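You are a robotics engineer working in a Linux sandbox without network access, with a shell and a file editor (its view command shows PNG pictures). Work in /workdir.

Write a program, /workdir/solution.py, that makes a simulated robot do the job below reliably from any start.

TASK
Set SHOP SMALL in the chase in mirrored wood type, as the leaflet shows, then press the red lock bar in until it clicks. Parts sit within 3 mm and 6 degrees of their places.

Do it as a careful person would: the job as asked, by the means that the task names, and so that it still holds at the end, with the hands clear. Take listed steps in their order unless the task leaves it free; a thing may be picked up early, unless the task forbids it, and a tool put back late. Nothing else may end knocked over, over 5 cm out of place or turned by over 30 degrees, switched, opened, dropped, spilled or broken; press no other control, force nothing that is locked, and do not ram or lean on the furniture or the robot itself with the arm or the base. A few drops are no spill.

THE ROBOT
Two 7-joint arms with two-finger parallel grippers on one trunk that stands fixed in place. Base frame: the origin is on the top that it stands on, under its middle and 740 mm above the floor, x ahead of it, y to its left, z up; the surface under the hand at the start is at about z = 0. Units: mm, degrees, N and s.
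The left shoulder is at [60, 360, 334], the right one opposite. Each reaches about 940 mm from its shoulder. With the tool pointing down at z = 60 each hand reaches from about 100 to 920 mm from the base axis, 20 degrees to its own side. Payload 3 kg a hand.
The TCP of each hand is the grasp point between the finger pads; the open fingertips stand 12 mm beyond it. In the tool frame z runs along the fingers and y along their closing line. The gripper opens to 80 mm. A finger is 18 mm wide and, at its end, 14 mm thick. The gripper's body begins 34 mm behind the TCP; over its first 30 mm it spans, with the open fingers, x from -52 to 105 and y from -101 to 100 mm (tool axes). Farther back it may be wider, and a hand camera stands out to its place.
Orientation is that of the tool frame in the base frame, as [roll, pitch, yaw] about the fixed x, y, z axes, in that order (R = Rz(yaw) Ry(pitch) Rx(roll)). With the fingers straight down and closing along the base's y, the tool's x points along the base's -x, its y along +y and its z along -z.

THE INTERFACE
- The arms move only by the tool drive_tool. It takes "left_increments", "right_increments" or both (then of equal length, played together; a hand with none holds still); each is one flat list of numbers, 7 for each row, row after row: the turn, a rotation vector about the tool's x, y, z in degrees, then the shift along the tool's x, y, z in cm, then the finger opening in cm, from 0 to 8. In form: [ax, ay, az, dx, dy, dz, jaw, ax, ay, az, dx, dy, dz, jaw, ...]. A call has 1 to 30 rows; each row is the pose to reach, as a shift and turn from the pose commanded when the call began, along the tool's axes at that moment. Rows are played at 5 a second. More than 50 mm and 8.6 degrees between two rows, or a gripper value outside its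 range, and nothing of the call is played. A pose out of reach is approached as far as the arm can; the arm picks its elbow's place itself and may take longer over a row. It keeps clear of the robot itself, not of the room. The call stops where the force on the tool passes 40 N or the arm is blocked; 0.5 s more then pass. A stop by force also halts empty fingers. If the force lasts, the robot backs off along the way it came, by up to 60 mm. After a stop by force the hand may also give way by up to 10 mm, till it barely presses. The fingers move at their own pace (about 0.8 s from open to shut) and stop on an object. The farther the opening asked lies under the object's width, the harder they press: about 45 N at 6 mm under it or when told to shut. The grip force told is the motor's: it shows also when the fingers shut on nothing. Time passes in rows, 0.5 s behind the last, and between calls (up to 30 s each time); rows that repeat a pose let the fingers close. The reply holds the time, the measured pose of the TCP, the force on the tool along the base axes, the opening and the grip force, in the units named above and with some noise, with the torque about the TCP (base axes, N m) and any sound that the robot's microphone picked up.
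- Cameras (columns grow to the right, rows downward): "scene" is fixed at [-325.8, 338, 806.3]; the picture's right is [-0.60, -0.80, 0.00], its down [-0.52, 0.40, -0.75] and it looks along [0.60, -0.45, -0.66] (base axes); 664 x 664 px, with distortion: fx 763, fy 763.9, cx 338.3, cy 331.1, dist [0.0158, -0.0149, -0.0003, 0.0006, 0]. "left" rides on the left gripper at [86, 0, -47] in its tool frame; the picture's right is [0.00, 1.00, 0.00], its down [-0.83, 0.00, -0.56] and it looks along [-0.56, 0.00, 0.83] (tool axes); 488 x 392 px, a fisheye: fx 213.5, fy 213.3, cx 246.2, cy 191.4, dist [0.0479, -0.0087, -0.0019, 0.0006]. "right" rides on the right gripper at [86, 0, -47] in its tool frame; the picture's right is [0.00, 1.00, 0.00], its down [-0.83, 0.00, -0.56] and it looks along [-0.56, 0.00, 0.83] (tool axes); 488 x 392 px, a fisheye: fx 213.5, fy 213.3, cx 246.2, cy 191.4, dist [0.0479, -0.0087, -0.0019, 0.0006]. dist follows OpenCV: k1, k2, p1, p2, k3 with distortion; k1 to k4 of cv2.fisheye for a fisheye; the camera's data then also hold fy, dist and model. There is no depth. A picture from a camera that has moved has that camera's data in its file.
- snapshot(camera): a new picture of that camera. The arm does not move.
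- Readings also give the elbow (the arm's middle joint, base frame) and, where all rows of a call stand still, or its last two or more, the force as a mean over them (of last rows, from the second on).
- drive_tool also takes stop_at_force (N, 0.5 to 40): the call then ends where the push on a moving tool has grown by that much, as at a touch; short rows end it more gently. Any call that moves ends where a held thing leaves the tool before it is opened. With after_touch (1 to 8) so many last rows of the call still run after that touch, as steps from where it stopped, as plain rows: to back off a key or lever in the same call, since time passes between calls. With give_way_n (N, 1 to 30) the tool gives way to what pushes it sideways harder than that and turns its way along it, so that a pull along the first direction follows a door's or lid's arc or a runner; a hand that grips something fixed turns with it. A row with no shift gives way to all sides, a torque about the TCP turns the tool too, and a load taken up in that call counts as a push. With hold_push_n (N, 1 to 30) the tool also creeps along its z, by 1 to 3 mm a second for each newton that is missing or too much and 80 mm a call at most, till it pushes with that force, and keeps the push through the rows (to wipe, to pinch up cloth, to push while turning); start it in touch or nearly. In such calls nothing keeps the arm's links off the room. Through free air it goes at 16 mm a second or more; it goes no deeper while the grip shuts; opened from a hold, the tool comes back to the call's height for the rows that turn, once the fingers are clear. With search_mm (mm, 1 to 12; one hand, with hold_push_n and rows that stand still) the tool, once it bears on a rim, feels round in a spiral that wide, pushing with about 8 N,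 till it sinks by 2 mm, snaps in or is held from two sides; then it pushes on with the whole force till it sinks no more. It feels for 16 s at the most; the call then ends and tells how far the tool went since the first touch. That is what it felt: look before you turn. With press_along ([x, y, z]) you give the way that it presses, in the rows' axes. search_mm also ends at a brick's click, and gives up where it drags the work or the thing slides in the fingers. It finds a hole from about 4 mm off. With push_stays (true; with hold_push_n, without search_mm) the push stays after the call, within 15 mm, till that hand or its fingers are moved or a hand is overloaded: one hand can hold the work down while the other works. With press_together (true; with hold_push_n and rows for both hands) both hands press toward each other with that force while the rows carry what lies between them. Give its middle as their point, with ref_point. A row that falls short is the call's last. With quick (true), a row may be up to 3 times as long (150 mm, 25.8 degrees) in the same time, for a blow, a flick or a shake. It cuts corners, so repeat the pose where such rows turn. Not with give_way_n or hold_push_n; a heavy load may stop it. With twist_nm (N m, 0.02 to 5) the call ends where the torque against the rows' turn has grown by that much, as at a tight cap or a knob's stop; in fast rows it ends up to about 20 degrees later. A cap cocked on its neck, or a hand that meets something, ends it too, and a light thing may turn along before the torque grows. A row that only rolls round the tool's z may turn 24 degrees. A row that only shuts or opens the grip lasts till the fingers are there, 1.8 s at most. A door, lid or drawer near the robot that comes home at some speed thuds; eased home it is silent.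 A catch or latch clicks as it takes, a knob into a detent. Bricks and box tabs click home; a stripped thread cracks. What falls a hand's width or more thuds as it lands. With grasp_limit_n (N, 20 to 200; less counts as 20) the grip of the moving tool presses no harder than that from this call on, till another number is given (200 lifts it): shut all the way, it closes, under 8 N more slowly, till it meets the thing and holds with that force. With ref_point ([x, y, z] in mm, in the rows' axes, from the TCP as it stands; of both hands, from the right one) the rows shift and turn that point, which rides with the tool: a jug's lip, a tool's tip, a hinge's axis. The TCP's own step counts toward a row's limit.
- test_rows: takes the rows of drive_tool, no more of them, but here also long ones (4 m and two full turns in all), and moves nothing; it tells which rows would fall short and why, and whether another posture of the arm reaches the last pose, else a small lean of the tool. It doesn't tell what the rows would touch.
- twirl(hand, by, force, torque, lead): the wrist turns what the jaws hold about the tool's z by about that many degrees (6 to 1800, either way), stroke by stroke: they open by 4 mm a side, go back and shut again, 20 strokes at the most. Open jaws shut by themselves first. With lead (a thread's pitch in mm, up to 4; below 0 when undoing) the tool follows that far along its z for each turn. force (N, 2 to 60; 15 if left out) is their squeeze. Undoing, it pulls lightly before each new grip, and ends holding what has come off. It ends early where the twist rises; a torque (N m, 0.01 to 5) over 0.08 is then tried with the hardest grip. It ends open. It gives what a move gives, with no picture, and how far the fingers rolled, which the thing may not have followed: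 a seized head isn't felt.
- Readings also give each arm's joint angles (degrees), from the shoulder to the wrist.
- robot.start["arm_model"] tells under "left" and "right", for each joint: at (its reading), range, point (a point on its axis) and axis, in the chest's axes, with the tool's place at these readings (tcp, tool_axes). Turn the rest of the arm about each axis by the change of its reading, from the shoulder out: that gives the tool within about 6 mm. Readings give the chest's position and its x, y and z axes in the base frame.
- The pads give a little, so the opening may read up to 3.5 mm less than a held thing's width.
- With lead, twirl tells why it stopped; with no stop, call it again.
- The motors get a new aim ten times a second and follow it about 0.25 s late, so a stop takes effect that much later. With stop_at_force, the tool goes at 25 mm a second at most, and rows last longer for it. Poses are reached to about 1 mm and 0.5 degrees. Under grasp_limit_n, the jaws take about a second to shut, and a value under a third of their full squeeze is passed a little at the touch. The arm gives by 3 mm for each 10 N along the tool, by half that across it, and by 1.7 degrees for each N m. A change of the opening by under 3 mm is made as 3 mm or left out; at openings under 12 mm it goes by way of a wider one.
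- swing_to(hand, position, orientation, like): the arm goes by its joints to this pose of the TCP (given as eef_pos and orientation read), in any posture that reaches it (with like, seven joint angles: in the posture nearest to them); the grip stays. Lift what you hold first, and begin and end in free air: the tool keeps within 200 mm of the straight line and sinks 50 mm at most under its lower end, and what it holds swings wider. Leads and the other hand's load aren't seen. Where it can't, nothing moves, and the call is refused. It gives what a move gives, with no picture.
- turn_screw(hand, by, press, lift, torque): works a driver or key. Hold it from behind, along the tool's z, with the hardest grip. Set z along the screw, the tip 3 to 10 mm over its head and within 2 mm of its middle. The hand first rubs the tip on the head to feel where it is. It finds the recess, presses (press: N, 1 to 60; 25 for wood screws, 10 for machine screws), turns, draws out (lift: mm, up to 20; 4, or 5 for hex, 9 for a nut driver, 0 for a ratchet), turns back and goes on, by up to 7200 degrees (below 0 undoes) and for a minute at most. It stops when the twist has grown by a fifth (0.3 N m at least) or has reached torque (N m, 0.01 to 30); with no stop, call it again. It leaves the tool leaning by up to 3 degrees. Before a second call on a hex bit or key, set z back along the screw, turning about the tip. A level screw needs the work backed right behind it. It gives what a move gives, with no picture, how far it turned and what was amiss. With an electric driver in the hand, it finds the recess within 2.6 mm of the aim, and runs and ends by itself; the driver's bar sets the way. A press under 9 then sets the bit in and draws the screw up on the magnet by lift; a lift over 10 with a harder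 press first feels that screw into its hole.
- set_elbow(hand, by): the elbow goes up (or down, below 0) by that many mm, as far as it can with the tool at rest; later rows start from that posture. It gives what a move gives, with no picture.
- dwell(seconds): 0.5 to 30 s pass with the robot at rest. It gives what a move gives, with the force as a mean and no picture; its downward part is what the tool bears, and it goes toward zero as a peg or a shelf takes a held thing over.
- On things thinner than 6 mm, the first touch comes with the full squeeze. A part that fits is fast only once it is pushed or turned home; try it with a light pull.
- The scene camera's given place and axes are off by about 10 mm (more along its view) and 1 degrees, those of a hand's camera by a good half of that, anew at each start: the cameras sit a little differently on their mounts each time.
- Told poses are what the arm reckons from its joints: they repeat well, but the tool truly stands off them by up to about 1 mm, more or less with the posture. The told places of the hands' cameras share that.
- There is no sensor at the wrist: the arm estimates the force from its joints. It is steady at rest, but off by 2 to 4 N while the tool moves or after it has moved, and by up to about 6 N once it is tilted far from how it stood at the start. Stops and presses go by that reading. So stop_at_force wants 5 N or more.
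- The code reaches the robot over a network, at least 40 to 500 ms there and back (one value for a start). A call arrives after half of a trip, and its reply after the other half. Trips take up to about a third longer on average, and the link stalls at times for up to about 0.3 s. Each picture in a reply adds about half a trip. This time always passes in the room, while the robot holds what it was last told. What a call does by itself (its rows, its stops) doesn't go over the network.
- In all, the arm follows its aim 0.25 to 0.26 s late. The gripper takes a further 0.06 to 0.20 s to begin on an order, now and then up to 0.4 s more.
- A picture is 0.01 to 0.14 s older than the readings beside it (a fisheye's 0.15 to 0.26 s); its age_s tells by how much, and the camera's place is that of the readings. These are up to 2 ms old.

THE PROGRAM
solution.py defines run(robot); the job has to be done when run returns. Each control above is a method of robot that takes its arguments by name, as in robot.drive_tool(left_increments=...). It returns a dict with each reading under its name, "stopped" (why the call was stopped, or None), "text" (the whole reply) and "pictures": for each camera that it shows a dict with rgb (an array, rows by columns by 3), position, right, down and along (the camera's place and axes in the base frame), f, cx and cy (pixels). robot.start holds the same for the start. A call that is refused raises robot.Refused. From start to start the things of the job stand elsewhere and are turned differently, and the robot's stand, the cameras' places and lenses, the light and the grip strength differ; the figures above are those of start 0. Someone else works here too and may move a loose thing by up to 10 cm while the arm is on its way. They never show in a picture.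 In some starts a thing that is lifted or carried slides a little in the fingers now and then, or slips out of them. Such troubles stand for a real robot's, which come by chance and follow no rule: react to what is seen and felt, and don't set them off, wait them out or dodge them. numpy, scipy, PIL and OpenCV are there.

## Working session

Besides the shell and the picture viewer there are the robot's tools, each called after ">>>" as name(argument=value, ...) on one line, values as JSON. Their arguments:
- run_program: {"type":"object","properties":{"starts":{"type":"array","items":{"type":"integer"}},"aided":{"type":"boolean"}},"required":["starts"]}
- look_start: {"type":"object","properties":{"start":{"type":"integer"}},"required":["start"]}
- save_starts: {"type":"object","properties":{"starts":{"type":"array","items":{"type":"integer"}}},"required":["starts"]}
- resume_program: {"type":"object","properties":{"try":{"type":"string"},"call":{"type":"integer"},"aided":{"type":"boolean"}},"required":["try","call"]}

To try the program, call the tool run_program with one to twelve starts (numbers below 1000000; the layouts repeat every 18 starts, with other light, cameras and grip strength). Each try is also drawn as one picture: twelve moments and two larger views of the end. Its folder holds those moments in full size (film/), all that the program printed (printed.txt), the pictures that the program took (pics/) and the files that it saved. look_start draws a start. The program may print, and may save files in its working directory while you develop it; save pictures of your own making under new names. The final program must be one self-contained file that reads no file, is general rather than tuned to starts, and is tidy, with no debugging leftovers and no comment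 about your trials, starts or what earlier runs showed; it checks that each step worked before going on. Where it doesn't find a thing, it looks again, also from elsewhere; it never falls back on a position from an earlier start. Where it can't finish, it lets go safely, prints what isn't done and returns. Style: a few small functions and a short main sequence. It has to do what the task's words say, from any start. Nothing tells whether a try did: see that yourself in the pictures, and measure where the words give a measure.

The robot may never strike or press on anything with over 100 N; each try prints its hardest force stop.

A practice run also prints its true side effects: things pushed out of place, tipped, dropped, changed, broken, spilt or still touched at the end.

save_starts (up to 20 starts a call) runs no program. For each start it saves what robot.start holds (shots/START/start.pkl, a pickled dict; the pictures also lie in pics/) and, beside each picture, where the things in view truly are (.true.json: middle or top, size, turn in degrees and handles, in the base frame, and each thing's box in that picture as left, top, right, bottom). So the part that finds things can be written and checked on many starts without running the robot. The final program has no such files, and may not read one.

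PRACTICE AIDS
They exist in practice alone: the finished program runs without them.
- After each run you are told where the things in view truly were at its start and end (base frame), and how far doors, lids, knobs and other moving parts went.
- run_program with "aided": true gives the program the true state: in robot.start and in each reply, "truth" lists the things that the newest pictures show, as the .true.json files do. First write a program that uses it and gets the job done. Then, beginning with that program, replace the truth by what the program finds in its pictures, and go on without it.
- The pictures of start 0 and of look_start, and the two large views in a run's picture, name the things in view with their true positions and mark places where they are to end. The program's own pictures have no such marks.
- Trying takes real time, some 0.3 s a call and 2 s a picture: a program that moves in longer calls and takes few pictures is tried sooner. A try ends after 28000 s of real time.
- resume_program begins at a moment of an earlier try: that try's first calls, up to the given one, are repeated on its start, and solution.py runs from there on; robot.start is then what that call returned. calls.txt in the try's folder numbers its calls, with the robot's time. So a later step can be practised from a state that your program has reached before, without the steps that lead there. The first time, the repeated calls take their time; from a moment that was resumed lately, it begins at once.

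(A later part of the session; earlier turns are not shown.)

View /tmp/m0.png

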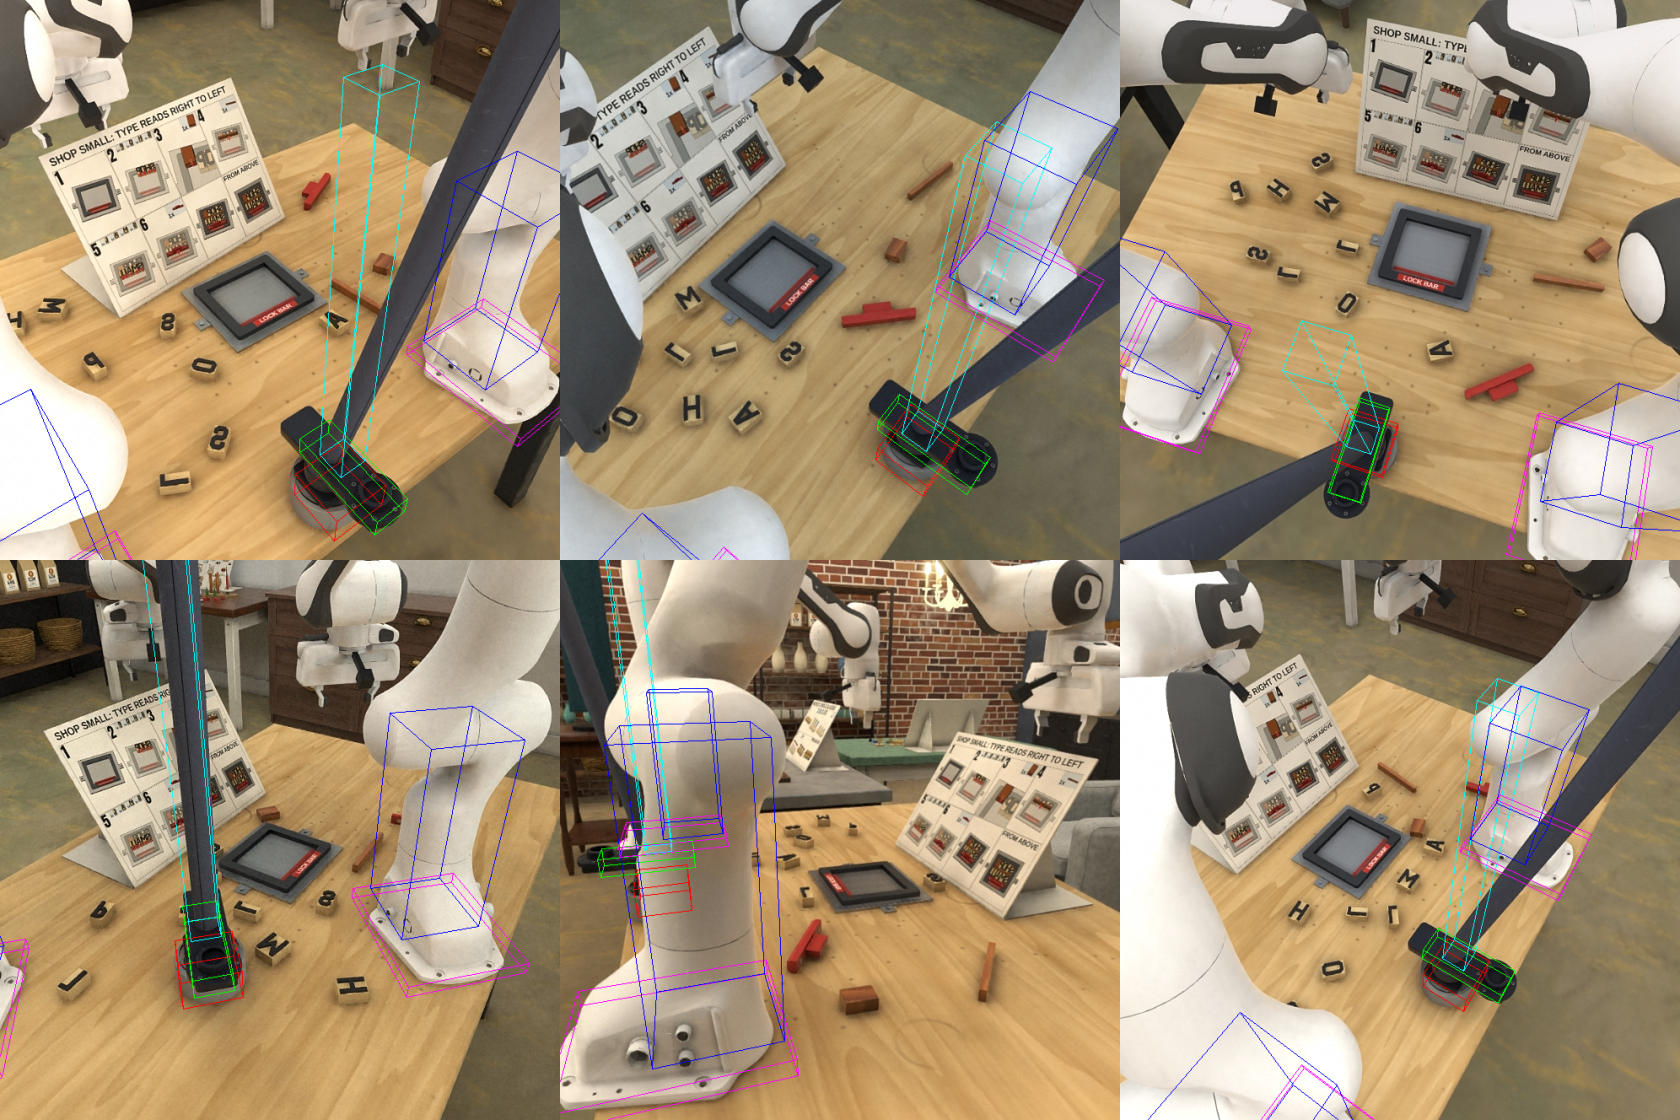

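```bash
cd /workdir; cat > dev/p1_geometry.py <<'EOF'
"""Set SHOP SMALL in the chase in mirrored wood type and press the lock bar home.

The hand cameras find the chase, the leaflet and the parts by fitting their outlines.
Each part is gripped from above, measured against the chase while it hangs over it, lowered
with room to spare and slid home. A part that can't be gripped that way is first laid out anew.
Units are mm, degrees and N; poses are 4 x 4 matrices in the base frame.
"""
import itertools
from dataclasses import dataclass

import cv2
import numpy as np
from numpy.linalg import inv, norm
from scipy.spatial.transform import Rotation


class Setback(Exception):
    """A step didn't work; looking and trying again may help."""


# ------------------------------------------------------------------ geometry

def pose(x=0, y=0, z=0, rx=0, ry=0, rz=0):
    """A shift and a rotation vector as a matrix."""
    return frame((x, y, z), Rotation.from_rotvec([rx, ry, rz], degrees=True))


def frame(place, rotation):
    T = np.eye(4)
    T[:3, :3], T[:3, 3] = rotation.as_matrix(), place
    return T


def offset(T):
    """The shift and the rotation vector of a pose."""
    return np.r_[T[:3, 3], Rotation.from_matrix(T[:3, :3]).as_rotvec(degrees=True)]


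def apart(A, B):
    """Distance and angle between two poses."""
    step = offset(inv(A) @ B)
    return norm(step[:3]), norm(step[3:])


def carried(T, points):
    return points @ np.swapaxes(T[..., :3, :3], -1, -2) + T[..., None, :3, 3]


def unit(v):
    return v / (norm(v, axis=-1, keepdims=True) + 1e-9)


def box(low, high, within=np.eye(4)):
    return within @ pose(*np.add(low, high) / 2), np.subtract(high, low) / 2


def placed(T, boxes, margin=0):
    return [(T @ middle, half + margin) for middle, half in boxes]


def outline(boxes, spacing):
    """Points on the faces of boxes."""
    points = []
    for middle, half in boxes:
        steps = [np.linspace(-1, 1, int(np.ceil(2 * h / spacing)) + 1) for h in half]
        grid = np.array(list(itertools.product(*steps)))
        points.append(carried(middle, grid[abs(grid).max(1) == 1] * half))
    return np.vstack(points)


def distance(points, boxes):
    """Signed distance from each point to the nearest box."""
    least = np.full(points.shape[:-1], np.inf)
    for middle, half in boxes:
        d = abs((points - middle[:3, 3]) @ middle[:3, :3]) - half
        least = np.minimum(least, norm(np.maximum(d, 0), axis=-1) + np.minimum(d.max(-1), 0))
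    return least


def hidden(eye, points, boxes):
    """Whether a box stands between the eye and each point."""
    hit = np.zeros(points.shape[:-1], bool)
    for middle, half in boxes:
        start, ray = (eye - middle[:3, 3]) @ middle[:3, :3], (points - eye) @ middle[:3, :3] + 1e-9
        a, b = (-half - start) / ray, (half - start) / ray
        enter, leave = np.minimum(a, b).max(-1), np.maximum(a, b).min(-1)
        hit |= (enter < leave) & (leave > 0) & (enter < 0.99)
    return hit


# ------------------------------------------------------------------ the things of the job

# Colour weights that are high on a thing and low around it, in a picture where the bench is (1, 1, 1).
DARK, RED, WHITE = (-0.5, -0.5, 0), (1, -1, 0), (0, 0, 0.6)


def rectangle(x, y, middle=0):
    return [(-x, middle - y), (x, middle - y), (x, middle + y), (-x, middle + y)]


def edges(colour, layers, spacing=2.5):
    """Samples along the edges of a solid that is given as (height, polygon) layers.

    A row holds a point, the normals of the two faces that meet there, and the colour weights.
    """
    rings = np.array([[(x, y, z) for x, y in polygon] for z, polygon in layers], float)
    ahead = np.roll(rings, -1, axis=1)
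    sides = unit(np.cross((ahead - rings)[:-1], rings[1:] - rings[:-1]))
    cap = np.tile([0, 0, 1.0], (1, rings.shape[1], 1))
    faces = np.concatenate([-cap, sides, cap])
    lines = [(rings, ahead, faces[:-1], faces[1:]), (rings[:-1], rings[1:], np.roll(sides, 1, axis=1), sides)]
    rows = []
    for group in lines:
        for a, b, one, other in zip(*(g.reshape(-1, 3) for g in group)):
            count = int(norm(b - a) / spacing)
            rows += [[*(a + (b - a) * (i + 1) / count), *one, *other, *colour] for i in range(count - 1)]
    return np.array(rows)


def prism(polygon, bottom, top):
    return [(bottom, polygon), (top, polygon)]


def cloud(solids, spacing):
    """Points that fill solids; a polygon that lies inside another is a hole."""
    points = []
    for z in np.arange(0.5, max(s[-1][0] for s in solids), max(spacing, 1.5)):
        sheet = np.zeros((401, 401), np.uint8)
        polygons = [np.int32(np.array(s[-1][1]) / spacing * 16 + 3200) for s in solids if s[0][0] <= z <= s[-1][0]]
        cv2.fillPoly(sheet, polygons, 1, shift=4)
        y, x = np.nonzero(sheet)
        points.append(np.column_stack([(x - 200) * spacing, (y - 200) * spacing, np.full(len(x), z)]))
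    return np.vstack(points)


class Kind:
    """What a part looks like and how it is held. Its frame is at the middle of its foot, z up."""

    def __init__(self, colour, solids, boxes, either_way, grip, holds):
        self.colour, self.boxes, self.either_way = colour, boxes, either_way
        self.edges = np.vstack([edges(DARK if colour == 'black' else RED, s) for s in solids])
        self.cloud = cloud(solids, 1.0 if colour == 'black' else 1.5)
        self.skin = outline(boxes, 22)
        self.size = np.ptp(self.skin, axis=0)
        self.grip = grip      # TCP height and width, for setting it in the chase
        self.holds = holds    # point, closing axis and width, for laying it out anew

    def resting(self, turn):
        """Its pose on the bench at the origin, turned in this way."""
        skin = carried(turn, self.skin)
        return pose(*-(skin.min(0) + skin.max(0))[:2] / 2, -skin[:, 2].min()) @ turn


def letter(width, either_way, *strokes):
    return Kind('black', [prism(s, 20, 23) for s in strokes], [box((-width / 2, -21, 0), (width / 2, 21, 23))],
                either_way, (23.5, 42), [((0, 0, 11), 1, 42), ((0, 0, 11), 0, width)])


def spacer(x, y, grip, holds):
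    return Kind('brown', [prism(rectangle(x, y), 0, 18)], [box((-x, -y, 0), (x, y, 18))], True, grip, holds)


def twice(half):
    """A polygon from its half, by a half turn."""
    return half + [(-x, -y) for x, y in half]


def mirrored(half):
    """A polygon from its right half."""
    return half + [(-x, y) for x, y in reversed(half) if x]


KINDS = {
    'S': letter(24, True, twice([(-5, -19), (5, -19), (10.5, -13.5), (10.5, -7.5), (4.5, -7.5), (4.5, -13),
                                 (-4.5, -13), (-4.5, -3), (5, -3), (10.5, 2.5), (10.5, 13.5)])),
    'H': letter(28, True, twice([(-12.5, -19), (-6.5, -19), (-6.5, -3), (6.5, -3), (6.5, -19), (12.5, -19)])),
    'O': letter(26, True, twice([(-6, -19), (6, -19), (11.5, -13.5), (11.5, 13.5)]), rectangle(5.5, 13)[::-1]),
    'P': letter(22, False, [(3.5, -19), (9.5, -19), (9.5, 19), (-4, 19), (-9.5, 13.5), (-9.5, 1), (-4, -4.5),
                            (3.5, -4.5)], rectangle(3.5, 5.75, 7.25)[::-1]),
    'M': letter(35, False, mirrored([(0, -9.5), (10, 7), (10, -19), (16, -19), (16, 19), (9.5, 19), (0, 3)])),
    'A': letter(31, False, mirrored([(5, -9), (7.8, -19), (14, -19), (4.8, 19)]), [(-3.2, -3), (0, 11), (3.2, -3)]),
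    'L': letter(20, False, [(-8.5, -19), (8.5, -19), (8.5, 19), (2.5, 19), (2.5, -13), (-8.5, -13)]),
    'block': spacer(15, 21, (23.5, 42), [((0, 0, 9), 1, 42), ((0, 0, 9), 0, 30)]),
    'strip': spacer(65, 5, (19, 10), [((x, 0, 9), 1, 10) for x in (0, -45, 45)]),
    'bar': Kind('red', [[(0, rectangle(62, 7)), (7, rectangle(65, 10)), (15, rectangle(65, 10))],
                        prism(rectangle(25, 6), 15, 36)],
                [box((-65, -10, 0), (65, 10, 15)), box((-25, -6, 15), (25, 6, 36))],
                True, (37.5, 12), [((0, 0, 28), 0, 50), ((-48, 0, 7.5), 2, 15), ((48, 0, 7.5), 2, 15)]),
}

# The chase's frame is on the bench under the middle of its opening, y away from the lock bar.
BED, RIM, HALF_WIDTH, HALF_DEPTH = 6.0, 16.0, 65.6, 57.6
OUTSIDE, OPENING, LABEL = rectangle(83.6, 75.6), rectangle(HALF_WIDTH, HALF_DEPTH), rectangle(45.1, 6.7, -66.5)
CHASE_EDGES = np.vstack([edges(DARK, prism(OUTSIDE, BED, RIM), 6), edges(DARK, prism(OPENING[::-1], BED, RIM), 6),
                         edges(RED, prism(LABEL, RIM, RIM + 0.1), 4),
                         edges(RED, prism(rectangle(59.9, 3.7, -47.2), BED, BED + 0.1), 4)])
CHASE_CLOUD = cloud([prism(p, RIM - 4, RIM) for p in (OUTSIDE, OPENING, LABEL)], 3.0)
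CHASE_WALLS = [box((-84, y, 0), (84, y + 18.4, RIM)) for y in (-76, HALF_DEPTH)] + \
              [box((x, -76, 0), (x + 18.4, 76, RIM)) for x in (-84, HALF_WIDTH)]
CHASE_PLATE = [box((-100, -93, 0), (100, 93, BED)), box((-120, -12, 0), (120, 12, BED))]

# The leaflet's frame is under the middle of its lower edge, y away from the reader.
SHEET = pose(rx=63)
LEAFLET_EDGES = edges(WHITE, prism(rectangle(210, 148.5, 148.5), -0.1, 0), 12)
LEAFLET_BOXES = [box((-210, 0, -6), (210, 297, 0), SHEET), box((-210, 0, 0), (210, 193, 4)),
                 box((-160, 100, 0), (160, 193, 200))]


EOF
cat > dev/p2_vision.py <<'EOF'
# ------------------------------------------------------------------ seeing

class View:
    """A hand camera's picture, scaled so that the bench's colour is (1, 1, 1)."""

    def __init__(self, picture, arm):
        rgb = picture['rgb'].astype(np.float32)
        pixels = rgb[:int(0.7 * len(rgb))].reshape(-1, 3)
        red, green, blue = pixels.T
        wood = (red > 50) & (blue < 0.72 * red) & (green > 0.62 * red) & (green < 0.95 * red)
        self.image = rgb / np.median(pixels[wood] if wood.any() else pixels + 1, axis=0)
        axes = np.column_stack([picture['right'], picture['down'], picture['along']])
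        self.told = frame(picture['position'], Rotation.from_matrix(axes))
        self.lens, self.arm, self.tool = picture, arm, arm.tool
        self.hand = placed(arm.tool, fingers(arm.width) + PALM[:1], 2)

    @property
    def camera(self):
        return self.told @ self.arm.mount

    def project(self, points, nudge=np.eye(4)):
        camera, lens = self.camera @ nudge, self.lens
        p = (points - camera[:3, 3]) @ camera[:3, :3]
        radius = norm(p[..., :2], axis=-1, keepdims=True) + 1e-9
        angle = np.arctan2(radius, p[..., 2:])
        bent = angle * np.polyval([*lens['dist'][3::-1], 1], np.minimum(angle, 1.3) ** 2)
        return p[..., :2] / radius * bent * (lens['f'], lens['fy']) + (lens['cx'], lens['cy'])

    def shows(self, points, blinds=()):
        size = np.array(self.image.shape[1::-1])
        off_centre = self.project(points) - size / 2
        inside = (abs(off_centre) < size / 2 - 4).all(-1) & (norm(off_centre, axis=-1) < size[0] / 2 - 10)
        inside[inside] = ~hidden(self.camera[:3, 3], points[inside], [*self.hand, *blinds])
        return inside

    def colours(self, pixels):
        return cv2.remap(self.image, pixels.astype(np.float32), None, cv2.INTER_CUBIC)


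def find_edges(view, model, T, span, blinds):
    """Match the model's silhouette with the picture, searching span pixels to each side.

    Returns the model points in view, the pixels found (NaN where none) and the outward directions.
    """
    points = carried(T, model[:, :3])
    one, other = model[:, 3:6] @ T[:3, :3].T, model[:, 6:9] @ T[:3, :3].T
    to_eye = unit(view.camera[:3, 3] - points)
    facing = np.array([(one * to_eye).sum(1), (other * to_eye).sum(1)])
    use = (facing.max(0) > 0.12) & (facing.min(0) < 0) & view.shows(points, blinds)
    if not use.any():
        return np.zeros((0, 3)), np.zeros((0, 2)), np.zeros((0, 2))
    points, one, other, model = points[use], one[use], other[use], model[use]
    pixels = view.project(points)
    out = unit(view.project(points + np.cross(one, other)) - pixels)[:, ::-1] * (1, -1)
    out *= np.sign(((view.project(points + one + other) - pixels) * out).sum(1))[:, None]
    steps = np.arange(-span - 1, span + 1.1, 0.5)
    profile = (view.colours(pixels[:, None] + out[:, None] * steps[:, None]) * model[:, None, 9:]).sum(2)
    fall, steps = profile[:, :-4] - profile[:, 4:], steps[2:-2]
    best = (fall * (1 - 0.4 * (steps / span) ** 2)).argmax(1).clip(1, len(steps) - 2)
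    before, peak, after = (fall[np.arange(len(fall)), best + i] for i in (-1, 0, 1))
    shift = steps[best] + 0.25 * (before - after) / np.minimum(before - 2 * peak + after, -1e-6)
    shift[(peak < 0.04) | (abs(shift - steps[best]) > 0.75)] = np.nan
    return model[:, :3], pixels + out * shift[:, None], out


def fit(model, views, T, leeway, spans=(5, 3, 2, 2), blinds=(), pivot=None, calibrate=False):
    """Refine a pose by its outline; return it and the share of the outline that the pictures bear out.

    leeway tells how far it may plausibly be off along and about the axes of pivot (its own if none).
    With calibrate, the mounting of the views' camera is refined along with it.
    """
    pivot = T if pivot is None else pivot
    prior = np.diag(1 / np.r_[leeway, [6, 6, 6, 0.7, 0.7, 0.7] if calibrate else []] ** 2)
    change, count = np.zeros(12), len(prior)
    arm, mount = views[0].arm, views[0].arm.mount

    def posed(x):
        return pivot @ pose(*x[:6]) @ inv(pivot) @ T

    def misfit(x):
        nudge = inv(mount @ pose(*change[6:])) @ mount @ pose(*x[6:])
        return np.concatenate([((view.project(carried(posed(x), points), nudge) - pixels) * out).sum(1)
                               for view, (points, pixels, out) in zip(views, matches)])

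    for span in spans:
        matches = [find_edges(view, model, posed(change), span, blinds) for view in views]
        error = misfit(change)
        found = np.isfinite(error)
        if found.sum() < 10:
            return T, 0.0
        slope = np.column_stack([(misfit(change + 0.01 * e) - error)[found] / 0.01 for e in np.eye(12)[:count]])
        step = np.zeros(count)
        for _ in range(6):
            weighted = slope.T / (1 + ((error[found] + slope @ step) / (0.2 * span)) ** 2) / (0.4 * span) ** 2
            step = -np.linalg.solve(weighted @ slope + prior, weighted @ error[found] + prior @ change[:count])
        change[:count] += step
        arm.mount = mount @ pose(*change[6:])
    return posed(change), np.mean(abs(np.nan_to_num(misfit(change), nan=9)) < 0.8)


class Plan:
    """A view as it lies on a level plane, seen from above."""

    def __init__(self, view, height, scale, reach, blinds=()):
        self.eye, self.scale = view.camera[:3, 3], scale
        steps = np.arange(-reach, reach, scale)
        x, y = np.meshgrid(self.eye[0] + steps, self.eye[1] + steps)
        self.points = np.dstack([x, y, np.full(x.shape, height)])
        coarse = view.shows(self.points[::3, ::3], blinds)
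        self.seen = np.kron(coarse, np.ones((3, 3), bool))[:len(x), :len(x)]
        red, green, blue = np.moveaxis(view.colours(view.project(self.points)), -1, 0)
        self.redness = (red - green) / (abs(red + green) + 0.1)
        self.reddish = np.clip((self.redness - 0.05) / 0.1, 0, 1) * self.seen
        self.dark = np.clip((0.65 - red) / 0.4, 0, 1) * (1 - self.reddish) * self.seen
        self.white = np.clip((np.minimum(blue, 2.5 * red) - 1.1) / 0.3, 0, 1) * self.seen

    def blobs(self, shade, level, least, most):
        """The patches of a shade whose area is in a range and that are wholly in view, as masks."""
        count, labels, stats, _ = cv2.connectedComponentsWithStats(np.uint8(shade > level))
        for i in range(1, count):
            if least < stats[i, cv2.CC_STAT_AREA] * self.scale ** 2 < most:
                mask = cv2.dilate(np.uint8(labels == i), np.ones((5, 5))) > 0
                if self.seen[mask].mean() > 0.93:
                    yield mask

    def match(self, shade, mask, points, turns):
        """Of several poses of a cloud, the one that looks most like a blob: the likeness and its pose there."""
        spots, weights = self.points[mask], shade[mask]
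        middle = weights @ spots / weights.sum()
        slant = (self.eye - middle)[:2] / (self.eye - middle)[2]
        turned = carried(turns, points)
        flat = turned[..., :2] - (turned[..., 2:] - middle[2]) * slant
        centres = flat.mean(1)
        cells = np.rint((flat - centres[:, None] + (middle - spots[0])[:2]) / self.scale).astype(int)
        own = np.rint((spots - spots[0])[:, :2] / self.scale).astype(int)
        low = min(cells.min(), own.min())
        sheets = np.zeros((len(turns), *[max(cells.max(), own.max()) - low + 1] * 2), bool)
        sheets[np.arange(len(turns))[:, None], cells[..., 0] - low, cells[..., 1] - low] = True
        likeness = sheets[:, own[:, 0] - low, own[:, 1] - low] @ weights / np.sqrt(sheets.sum((1, 2))) / norm(weights)
        best = likeness.argmax()
        return likeness[best], pose(*(middle[:2] - centres[best])) @ turns[best]


def headings(step, whole=360):
    return np.array([pose(rz=a) for a in np.arange(0, whole, step)])


def find_chase(views):
    """The chase's rough pose, from the view that shows it best; None if none does."""
    matches = []
    for view in views:
        plan = Plan(view, RIM, 4.0, 520)
        matches += [plan.match(plan.dark, mask, CHASE_CLOUD, headings(4))
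                    for mask in plan.blobs(plan.dark, 0.55, 5000, 16000)]
    likeness, T = max(matches, key=lambda m: m[0], default=(0, None))
    return T if likeness > 0.7 else None


def find_leaflet(views):
    """The leaflet's pose, by its lower edge: white behind it and bench in front; None if it isn't seen."""
    x, y = np.meshgrid(*[np.arange(-250, 251, 5.0)] * 2)
    matches = []
    for view in views:
        plan = Plan(view, 0, 5.0, 700)
        shade = np.float32(2 * plan.white - plan.seen)
        for turn in headings(3):
            along, back = x * turn[0, 0] + y * turn[1, 0], x * turn[0, 1] + y * turn[1, 1]
            sheet = (abs(along) < 210) & (back > 0) & (back < 15)
            around = (abs(along) < 245) & (back > -20) & (back < 15) & ~sheet
            score = cv2.filter2D(shade, -1, sheet / sheet.sum() - around / around.sum())
            score[(plan.points - plan.eye) @ turn[:3, 1] < 0] = 0
            matches.append((score.max(), pose(*plan.points.reshape(-1, 3)[score.argmax()]) @ turn, view))
    score, T, view = max(matches, key=lambda m: m[0])
    if score < 1.0:
        return None
    T = fit(LEAFLET_EDGES, [view], T @ SHEET, (10, 10, 0.1, 0.1, 0.1, 3), (8, 5, 3, 2), pivot=T)[0]
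    return T @ inv(SHEET)


@dataclass(eq=False)
class Part:
    name: str
    pose: np.ndarray
    range: float = 0    # from how far it was seen
    likeness: float = 1

    @property
    def kind(self):
        return KINDS[self.name]

    @property
    def middle(self):
        return (self.pose @ (0, 0, self.kind.size[2] / 2, 1))[:3]

    def boxes(self, margin=0):
        return placed(self.pose, self.kind.boxes, margin)


def rests(kind):
    """The ways in which a part is looked for on the bench."""
    ways = [np.eye(4)] if kind.colour == 'black' else [np.eye(4), pose(rx=90)]
    return np.concatenate([headings(7.5, 180 if kind.either_way and i == 0 else 360) @ kind.resting(way)
                           for i, way in enumerate(ways)])


RESTS = {name: rests(kind) for name, kind in KINDS.items()}


def find_parts(view, blinds):
    """The loose parts in a view."""
    plan = Plan(view, 20, 1.5, min(480, 2.6 * view.camera[2, 3]), blinds)
    blobs = [(plan.dark, mask, 'black') for mask in plan.blobs(plan.dark, 0.5, 120, 1300)]
    blobs += [(plan.reddish, mask, 'red' if np.percentile(plan.redness[mask], 85) > 0.34 else 'brown')
              for mask in plan.blobs(plan.reddish, 0.5, 600, 7000)]
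    parts = []
    for shade, mask, colour in blobs:
        guesses = [(*plan.match(shade, mask, kind.cloud, RESTS[name]), name)
                   for name, kind in KINDS.items() if kind.colour == colour]
        likeness, T, name = max(guesses, key=lambda g: g[0])
        if likeness > 0.72:
            T, _ = fit(KINDS[name].edges, [view], T, (5, 5, 0.5, 0.3, 0.3, 8), blinds=blinds, pivot=pose(*T[:3, 3]))
            parts.append(Part(name, T, norm(T[:3, 3] - plan.eye), likeness))
    return parts


EOF
cat > dev/p3_arm.py <<'EOF'
# ------------------------------------------------------------------ the arms

DOWN = pose(ry=180)
PALM = [box((-24, -101, -100), (24, 101, -34)), box((-52, -45, -85), (-24, 45, -42)),
        box((24, -18, -85), (105, 18, -55)), box((66, -18, -55), (92, 18, -34))]


def fingers(opening):
    """Tips and shanks, in the tool frame."""
    finger = [box((-9, opening / 2, -9), (9, opening / 2 + 14.5, 12)), box((-11, opening / 2, -36), (11, opening / 2 + 26, -9))]
    return finger + placed(pose(rz=180), finger)


EOF
cat > dev/t_vis.py <<'EOF'
import pickle,time,sys
exec(''.join(open(f'/workdir/dev/{f}.py').read() for f in ('p1_geometry','p2_vision','p3_arm')))
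np.set_printoptions(suppress=True,precision=2,linewidth=160)
class FA: pass
def mk(s,arms):
    a=arms[s['side']]; a.tool=frame(s['p'],Rotation.from_matrix(s['R'])); a.width=s['jaw']; return View(s,a)
def draw(view,im,P,col,k=2):
    for p in view.project(P): cv2.circle(im,(int((p[0]+.5)*k*16-8),int((p[1]+.5)*k*16-8)),12,col,-1,cv2.LINE_AA,4)
def yaw(T): return np.degrees(np.arctan2(T[1,0],T[0,0]))
if __name__=='__main__':
    S=pickle.load(open('/workdir/runs/004_start0/shots.pkl','rb'))
    arms={k:FA() for k in('left','right')}
    for a in arms.values(): a.mount=np.eye(4)
    V=[mk(s,arms) for s in S]
    t=time.time(); T=find_chase([V[24],V[0]]); print(T[:3,3],yaw(T),time.time()-t)
    t=time.time(); Lf=find_leaflet([V[24]]); print(Lf[:3,3],yaw(Lf),time.time()-t, (Lf@[0,96.5,0,1]))
    t=time.time(); T2,sup=fit(CHASE_EDGES,[V[2],V[5],V[9]],T,(10,10,.1,.05,.05,3),(16,12,8,5,3,2,2),calibrate=True); print(T2[:3,3],yaw(T2),sup,offset(arms['right'].mount),time.time()-t)
    arms['left'].mount=pose(*np.load('/tmp/calL.npy'))
    bl=placed(Lf,LEAFLET_BOXES,5)+placed(T2,[box((-86,-78,0),(86,78,21))])
    for i in (0,2,5,11,13,17,18,24,31,36,37,38,40,43,46,48,49,57):
        t=time.time(); P=find_parts(V[i],bl); print(i,'%.1fs'%(time.time()-t),'; '.join(f'{p.name} {p.middle[0]:.1f},{p.middle[1]:.1f},{p.middle[2]:.1f} y{yaw(p.pose):.1f} r{p.range:.0f} l{p.likeness:.2f}' for p in P))
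    ims=[]
    for i in (24,57):
        im=cv2.resize(S[i]['rgb'],None,fx=1.6,fy=1.6,interpolation=cv2.INTER_CUBIC)
        draw(V[i],im,carried(V[i].tool,outline(fingers(S[i]['jaw']),3)),(0,255,0),1.6); draw(V[i],im,carried(V[i].tool,outline(PALM[:1],8)),(0,255,255),1.6)
        draw(V[i],im,carried(Lf@SHEET,LEAFLET_EDGES[:,:3]),(255,0,255),1.6); ims.append(im)
    cv2.imwrite('/tmp/m0.png',np.hstack(ims)[...,::-1])
EOF
python3 dev/t_vis.py; python3 -c "
import pickle
for s in range(18):
    p=pickle.load(open(f'/workdir/shots/{s}/start.pkl','rb'))['pictures']
    print([(p[c]['rgb'].shape[:2],p[c]['f'],p[c]['cx'],p[c]['cy'],p[c]['model']) for c in ('left','right')][0],end=' ')
"
```

```text
[ 374.11 -148.2     0.  ] -87.99999999999999 0.09953117370605469
[ 511.01 -143.27   -0.  ] -81.15606814261088 0.5157523155212402 [ 606.36 -128.43   -0.01    1.  ]
[ 380.05 -150.81   -0.  ] -90.51300666972536 0.972463768115942 [-5.08  1.49 -4.46 -0.68  0.25  0.37] 0.059267282485961914
0 0.7s A 236.2,-218.8,11.5 y-84.6 r276 l0.92; S 405.2,12.1,11.5 y55.3 r286 l0.92; O 284.4,15.9,11.5 y127.3 r286 l0.94; P 399.4,153.1,11.5 y-86.5 r375 l0.91; L 322.3,225.9,11.5 y-81.8 r429 l0.85; bar 574.2,-456.6,10.2 y118.5 r462 l0.82; block 297.6,-402.7,8.8 y24.0 r367 l0.91; strip 254.8,-299.4,8.7 y9.0 r307 l0.91
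2 0.5s A 236.5,-218.4,11.6 y-84.8 r210 l0.94; S 405.6,12.6,11.5 y54.7 r279 l0.92; O 284.7,16.4,11.6 y127.2 r240 l0.96; P 400.1,154.5,11.5 y-85.5 r370 l0.91; H 571.1,221.0,11.5 y67.8 r507 l0.79; bar 574.5,-456.6,9.6 y118.6 r485 l0.91; strip 271.7,-296.4,8.8 y9.4 r253 l0.78
5 0.3s A 235.8,-218.9,11.6 y-84.7 r206 l0.92; S 405.7,12.3,11.5 y54.9 r281 l0.94; O 284.6,16.5,11.5 y126.9 r286 l0.94; P 400.4,154.7,11.4 y-85.5 r400 l0.89; L 322.6,228.7,11.5 y-83.2 r465 l0.79
11 0.5s A 236.2,-218.4,11.5 y-84.8 r216 l0.94; S 406.5,12.9,11.5 y54.3 r322 l0.92; O 284.9,16.9,11.5 y127.2 r259 l0.95; M 568.0,155.5,11.4 y138.8 r511 l0.85; P 401.4,155.8,11.5 y-87.8 r403 l0.93; H 573.2,222.3,11.5 y68.1 r554 l0.85; bar 573.2,-456.1,9.5 y118.5 r530 l0.91; block 298.1,-400.7,9.0 y25.3 r349 l0.81; strip 263.9,-297.7,8.7 y9.2 r266 l0.84
13 0.4s A 236.7,-219.1,11.6 y-84.7 r159 l0.92; P -0.7,15.1,11.5 y-82.5 r386 l0.73; strip 255.8,-299.2,8.8 y9.0 r163 l0.88
17 0.2s bar 577.5,-452.8,9.8 y118.3 r329 l0.82; block 300.7,-402.6,8.6 y24.9 r161 l0.89
18 0.4s block 294.4,-392.7,21.0 y19.9 r166 l0.92; strip 256.8,-298.8,9.0 y9.0 r161 l0.92
24 0.6s S 404.5,12.8,11.5 y54.6 r353 l0.79; O 283.5,16.0,11.5 y127.6 r325 l0.86; M 563.0,155.7,11.5 y139.5 r480 l0.78; P 397.4,154.9,11.5 y-86.2 r398 l0.84; H 567.1,222.1,11.5 y68.0 r514 l0.80; L 319.9,228.1,11.5 y-82.4 r421 l0.78; bar 577.2,-456.0,9.9 y118.8 r603 l0.92; strip 257.0,-300.2,8.9 y9.4 r410 l0.88
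31 0.6s O 283.2,16.1,11.4 y127.5 r277 l0.90; S 404.3,13.1,11.4 y56.3 r306 l0.86; P 397.3,155.1,11.5 y-87.6 r374 l0.89; H 566.9,222.7,11.5 y68.6 r498 l0.81; L 319.4,227.9,11.5 y-82.0 r408 l0.84; bar 578.8,-456.6,9.8 y119.0 r539 l0.92; strip 257.0,-300.5,8.9 y9.4 r336 l0.90
36 0.2s O 283.4,16.1,11.5 y127.8 r163 l0.93; L 319.3,228.9,11.5 y-82.6 r270 l0.92; strip 315.5,-160.5,9.0 y90.0 r243 l0.73
37 0.2s O 283.9,16.2,11.5 y127.8 r163 l0.93; S 405.4,13.1,11.5 y55.7 r212 l0.94; S 154.1,72.4,11.5 y41.6 r218 l0.93; L 135.6,158.0,11.4 y151.8 r275 l0.94; P 398.8,155.2,11.5 y-86.6 r272 l0.94
38 0.3s O 283.3,16.3,11.4 y127.5 r163 l0.94; S 404.9,13.4,11.5 y56.0 r212 l0.94
40 0.2s S 404.4,12.9,11.5 y56.0 r163 l0.91; O 283.2,16.0,11.5 y127.6 r194 l0.95; L 399.9,130.6,11.5 y-85.0 r222 l0.76; P 397.5,154.8,11.5 y-86.8 r240 l0.88
43 0.1s M 563.2,155.2,11.4 y139.4 r243 l0.91; P 397.5,154.1,11.6 y-86.7 r162 l0.93; L 319.4,227.4,11.5 y-81.8 r203 l0.93
46 0.1s P 397.8,153.9,11.7 y-86.8 r186 l0.95; H 568.3,221.2,11.4 y69.2 r309 l0.92; L 319.8,227.1,11.5 y-81.9 r163 l0.90
48 0.2s O 281.6,16.1,11.4 y126.8 r413 l0.86; M 561.5,155.3,11.6 y139.4 r194 l0.95; P 396.6,154.2,11.5 y-86.4 r258 l0.94; H 566.0,221.9,11.5 y69.0 r162 l0.93
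49 0.1s O 282.0,15.9,11.4 y129.4 r418 l0.87; M 561.7,155.1,11.5 y139.7 r202 l0.95; P 397.0,154.2,11.5 y-86.5 r255 l0.95; H 566.3,221.6,11.5 y69.0 r160 l0.96
57 0.3s S 404.7,12.9,11.4 y56.4 r263 l0.88; O 283.8,15.7,11.4 y127.6 r265 l0.89; S 154.6,71.6,11.5 y42.2 r324 l0.90; M 563.5,155.3,11.4 y139.0 r353 l0.83; L 136.0,156.1,11.5 y152.1 r354 l0.84; P 398.0,154.2,11.5 y-86.2 r285 l0.91; H 567.9,221.9,11.4 y68.6 r383 l0.85; L 320.5,227.5,11.5 y-82.6 r320 l0.85
((392, 488), 213.5, 246.2, 191.4, 'fisheye') ((392, 488), 213.5, 246.2, 191.4, 'fisheye') ((392, 488), 213.5, 246.2, 191.4, 'fisheye') ((392, 488), 213.5, 246.2, 191.4, 'fisheye') ((392, 488), 213.5, 246.2, 191.4, 'fisheye') ((392, 488), 213.5, 246.2, 191.4, 'fisheye') ((392, 488), 213.5, 246.2, 191.4, 'fisheye') ((392, 488), 213.5, 246.2, 191.4, 'fisheye') ((392, 488), 213.5, 246.2, 191.4, 'fisheye') ((392, 488), 213.5, 246.2, 191.4, 'fisheye') ((392, 488), 213.5, 246.2, 191.4, 'fisheye') ((392, 488), 213.5, 246.2, 191.4, 'fisheye') ((392, 488), 213.5, 246.2, 191.4, 'fisheye') ((392, 488), 213.5, 246.2, 191.4, 'fisheye') ((392, 488), 213.5, 246.2, 191.4, 'fisheye') ((392, 488), 213.5, 246.2, 191.4, 'fisheye') ((392, 488), 213.5, 246.2, 191.4, 'fisheye') ((392, 488), 213.5, 246.2, 191.4, 'fisheye') 
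```

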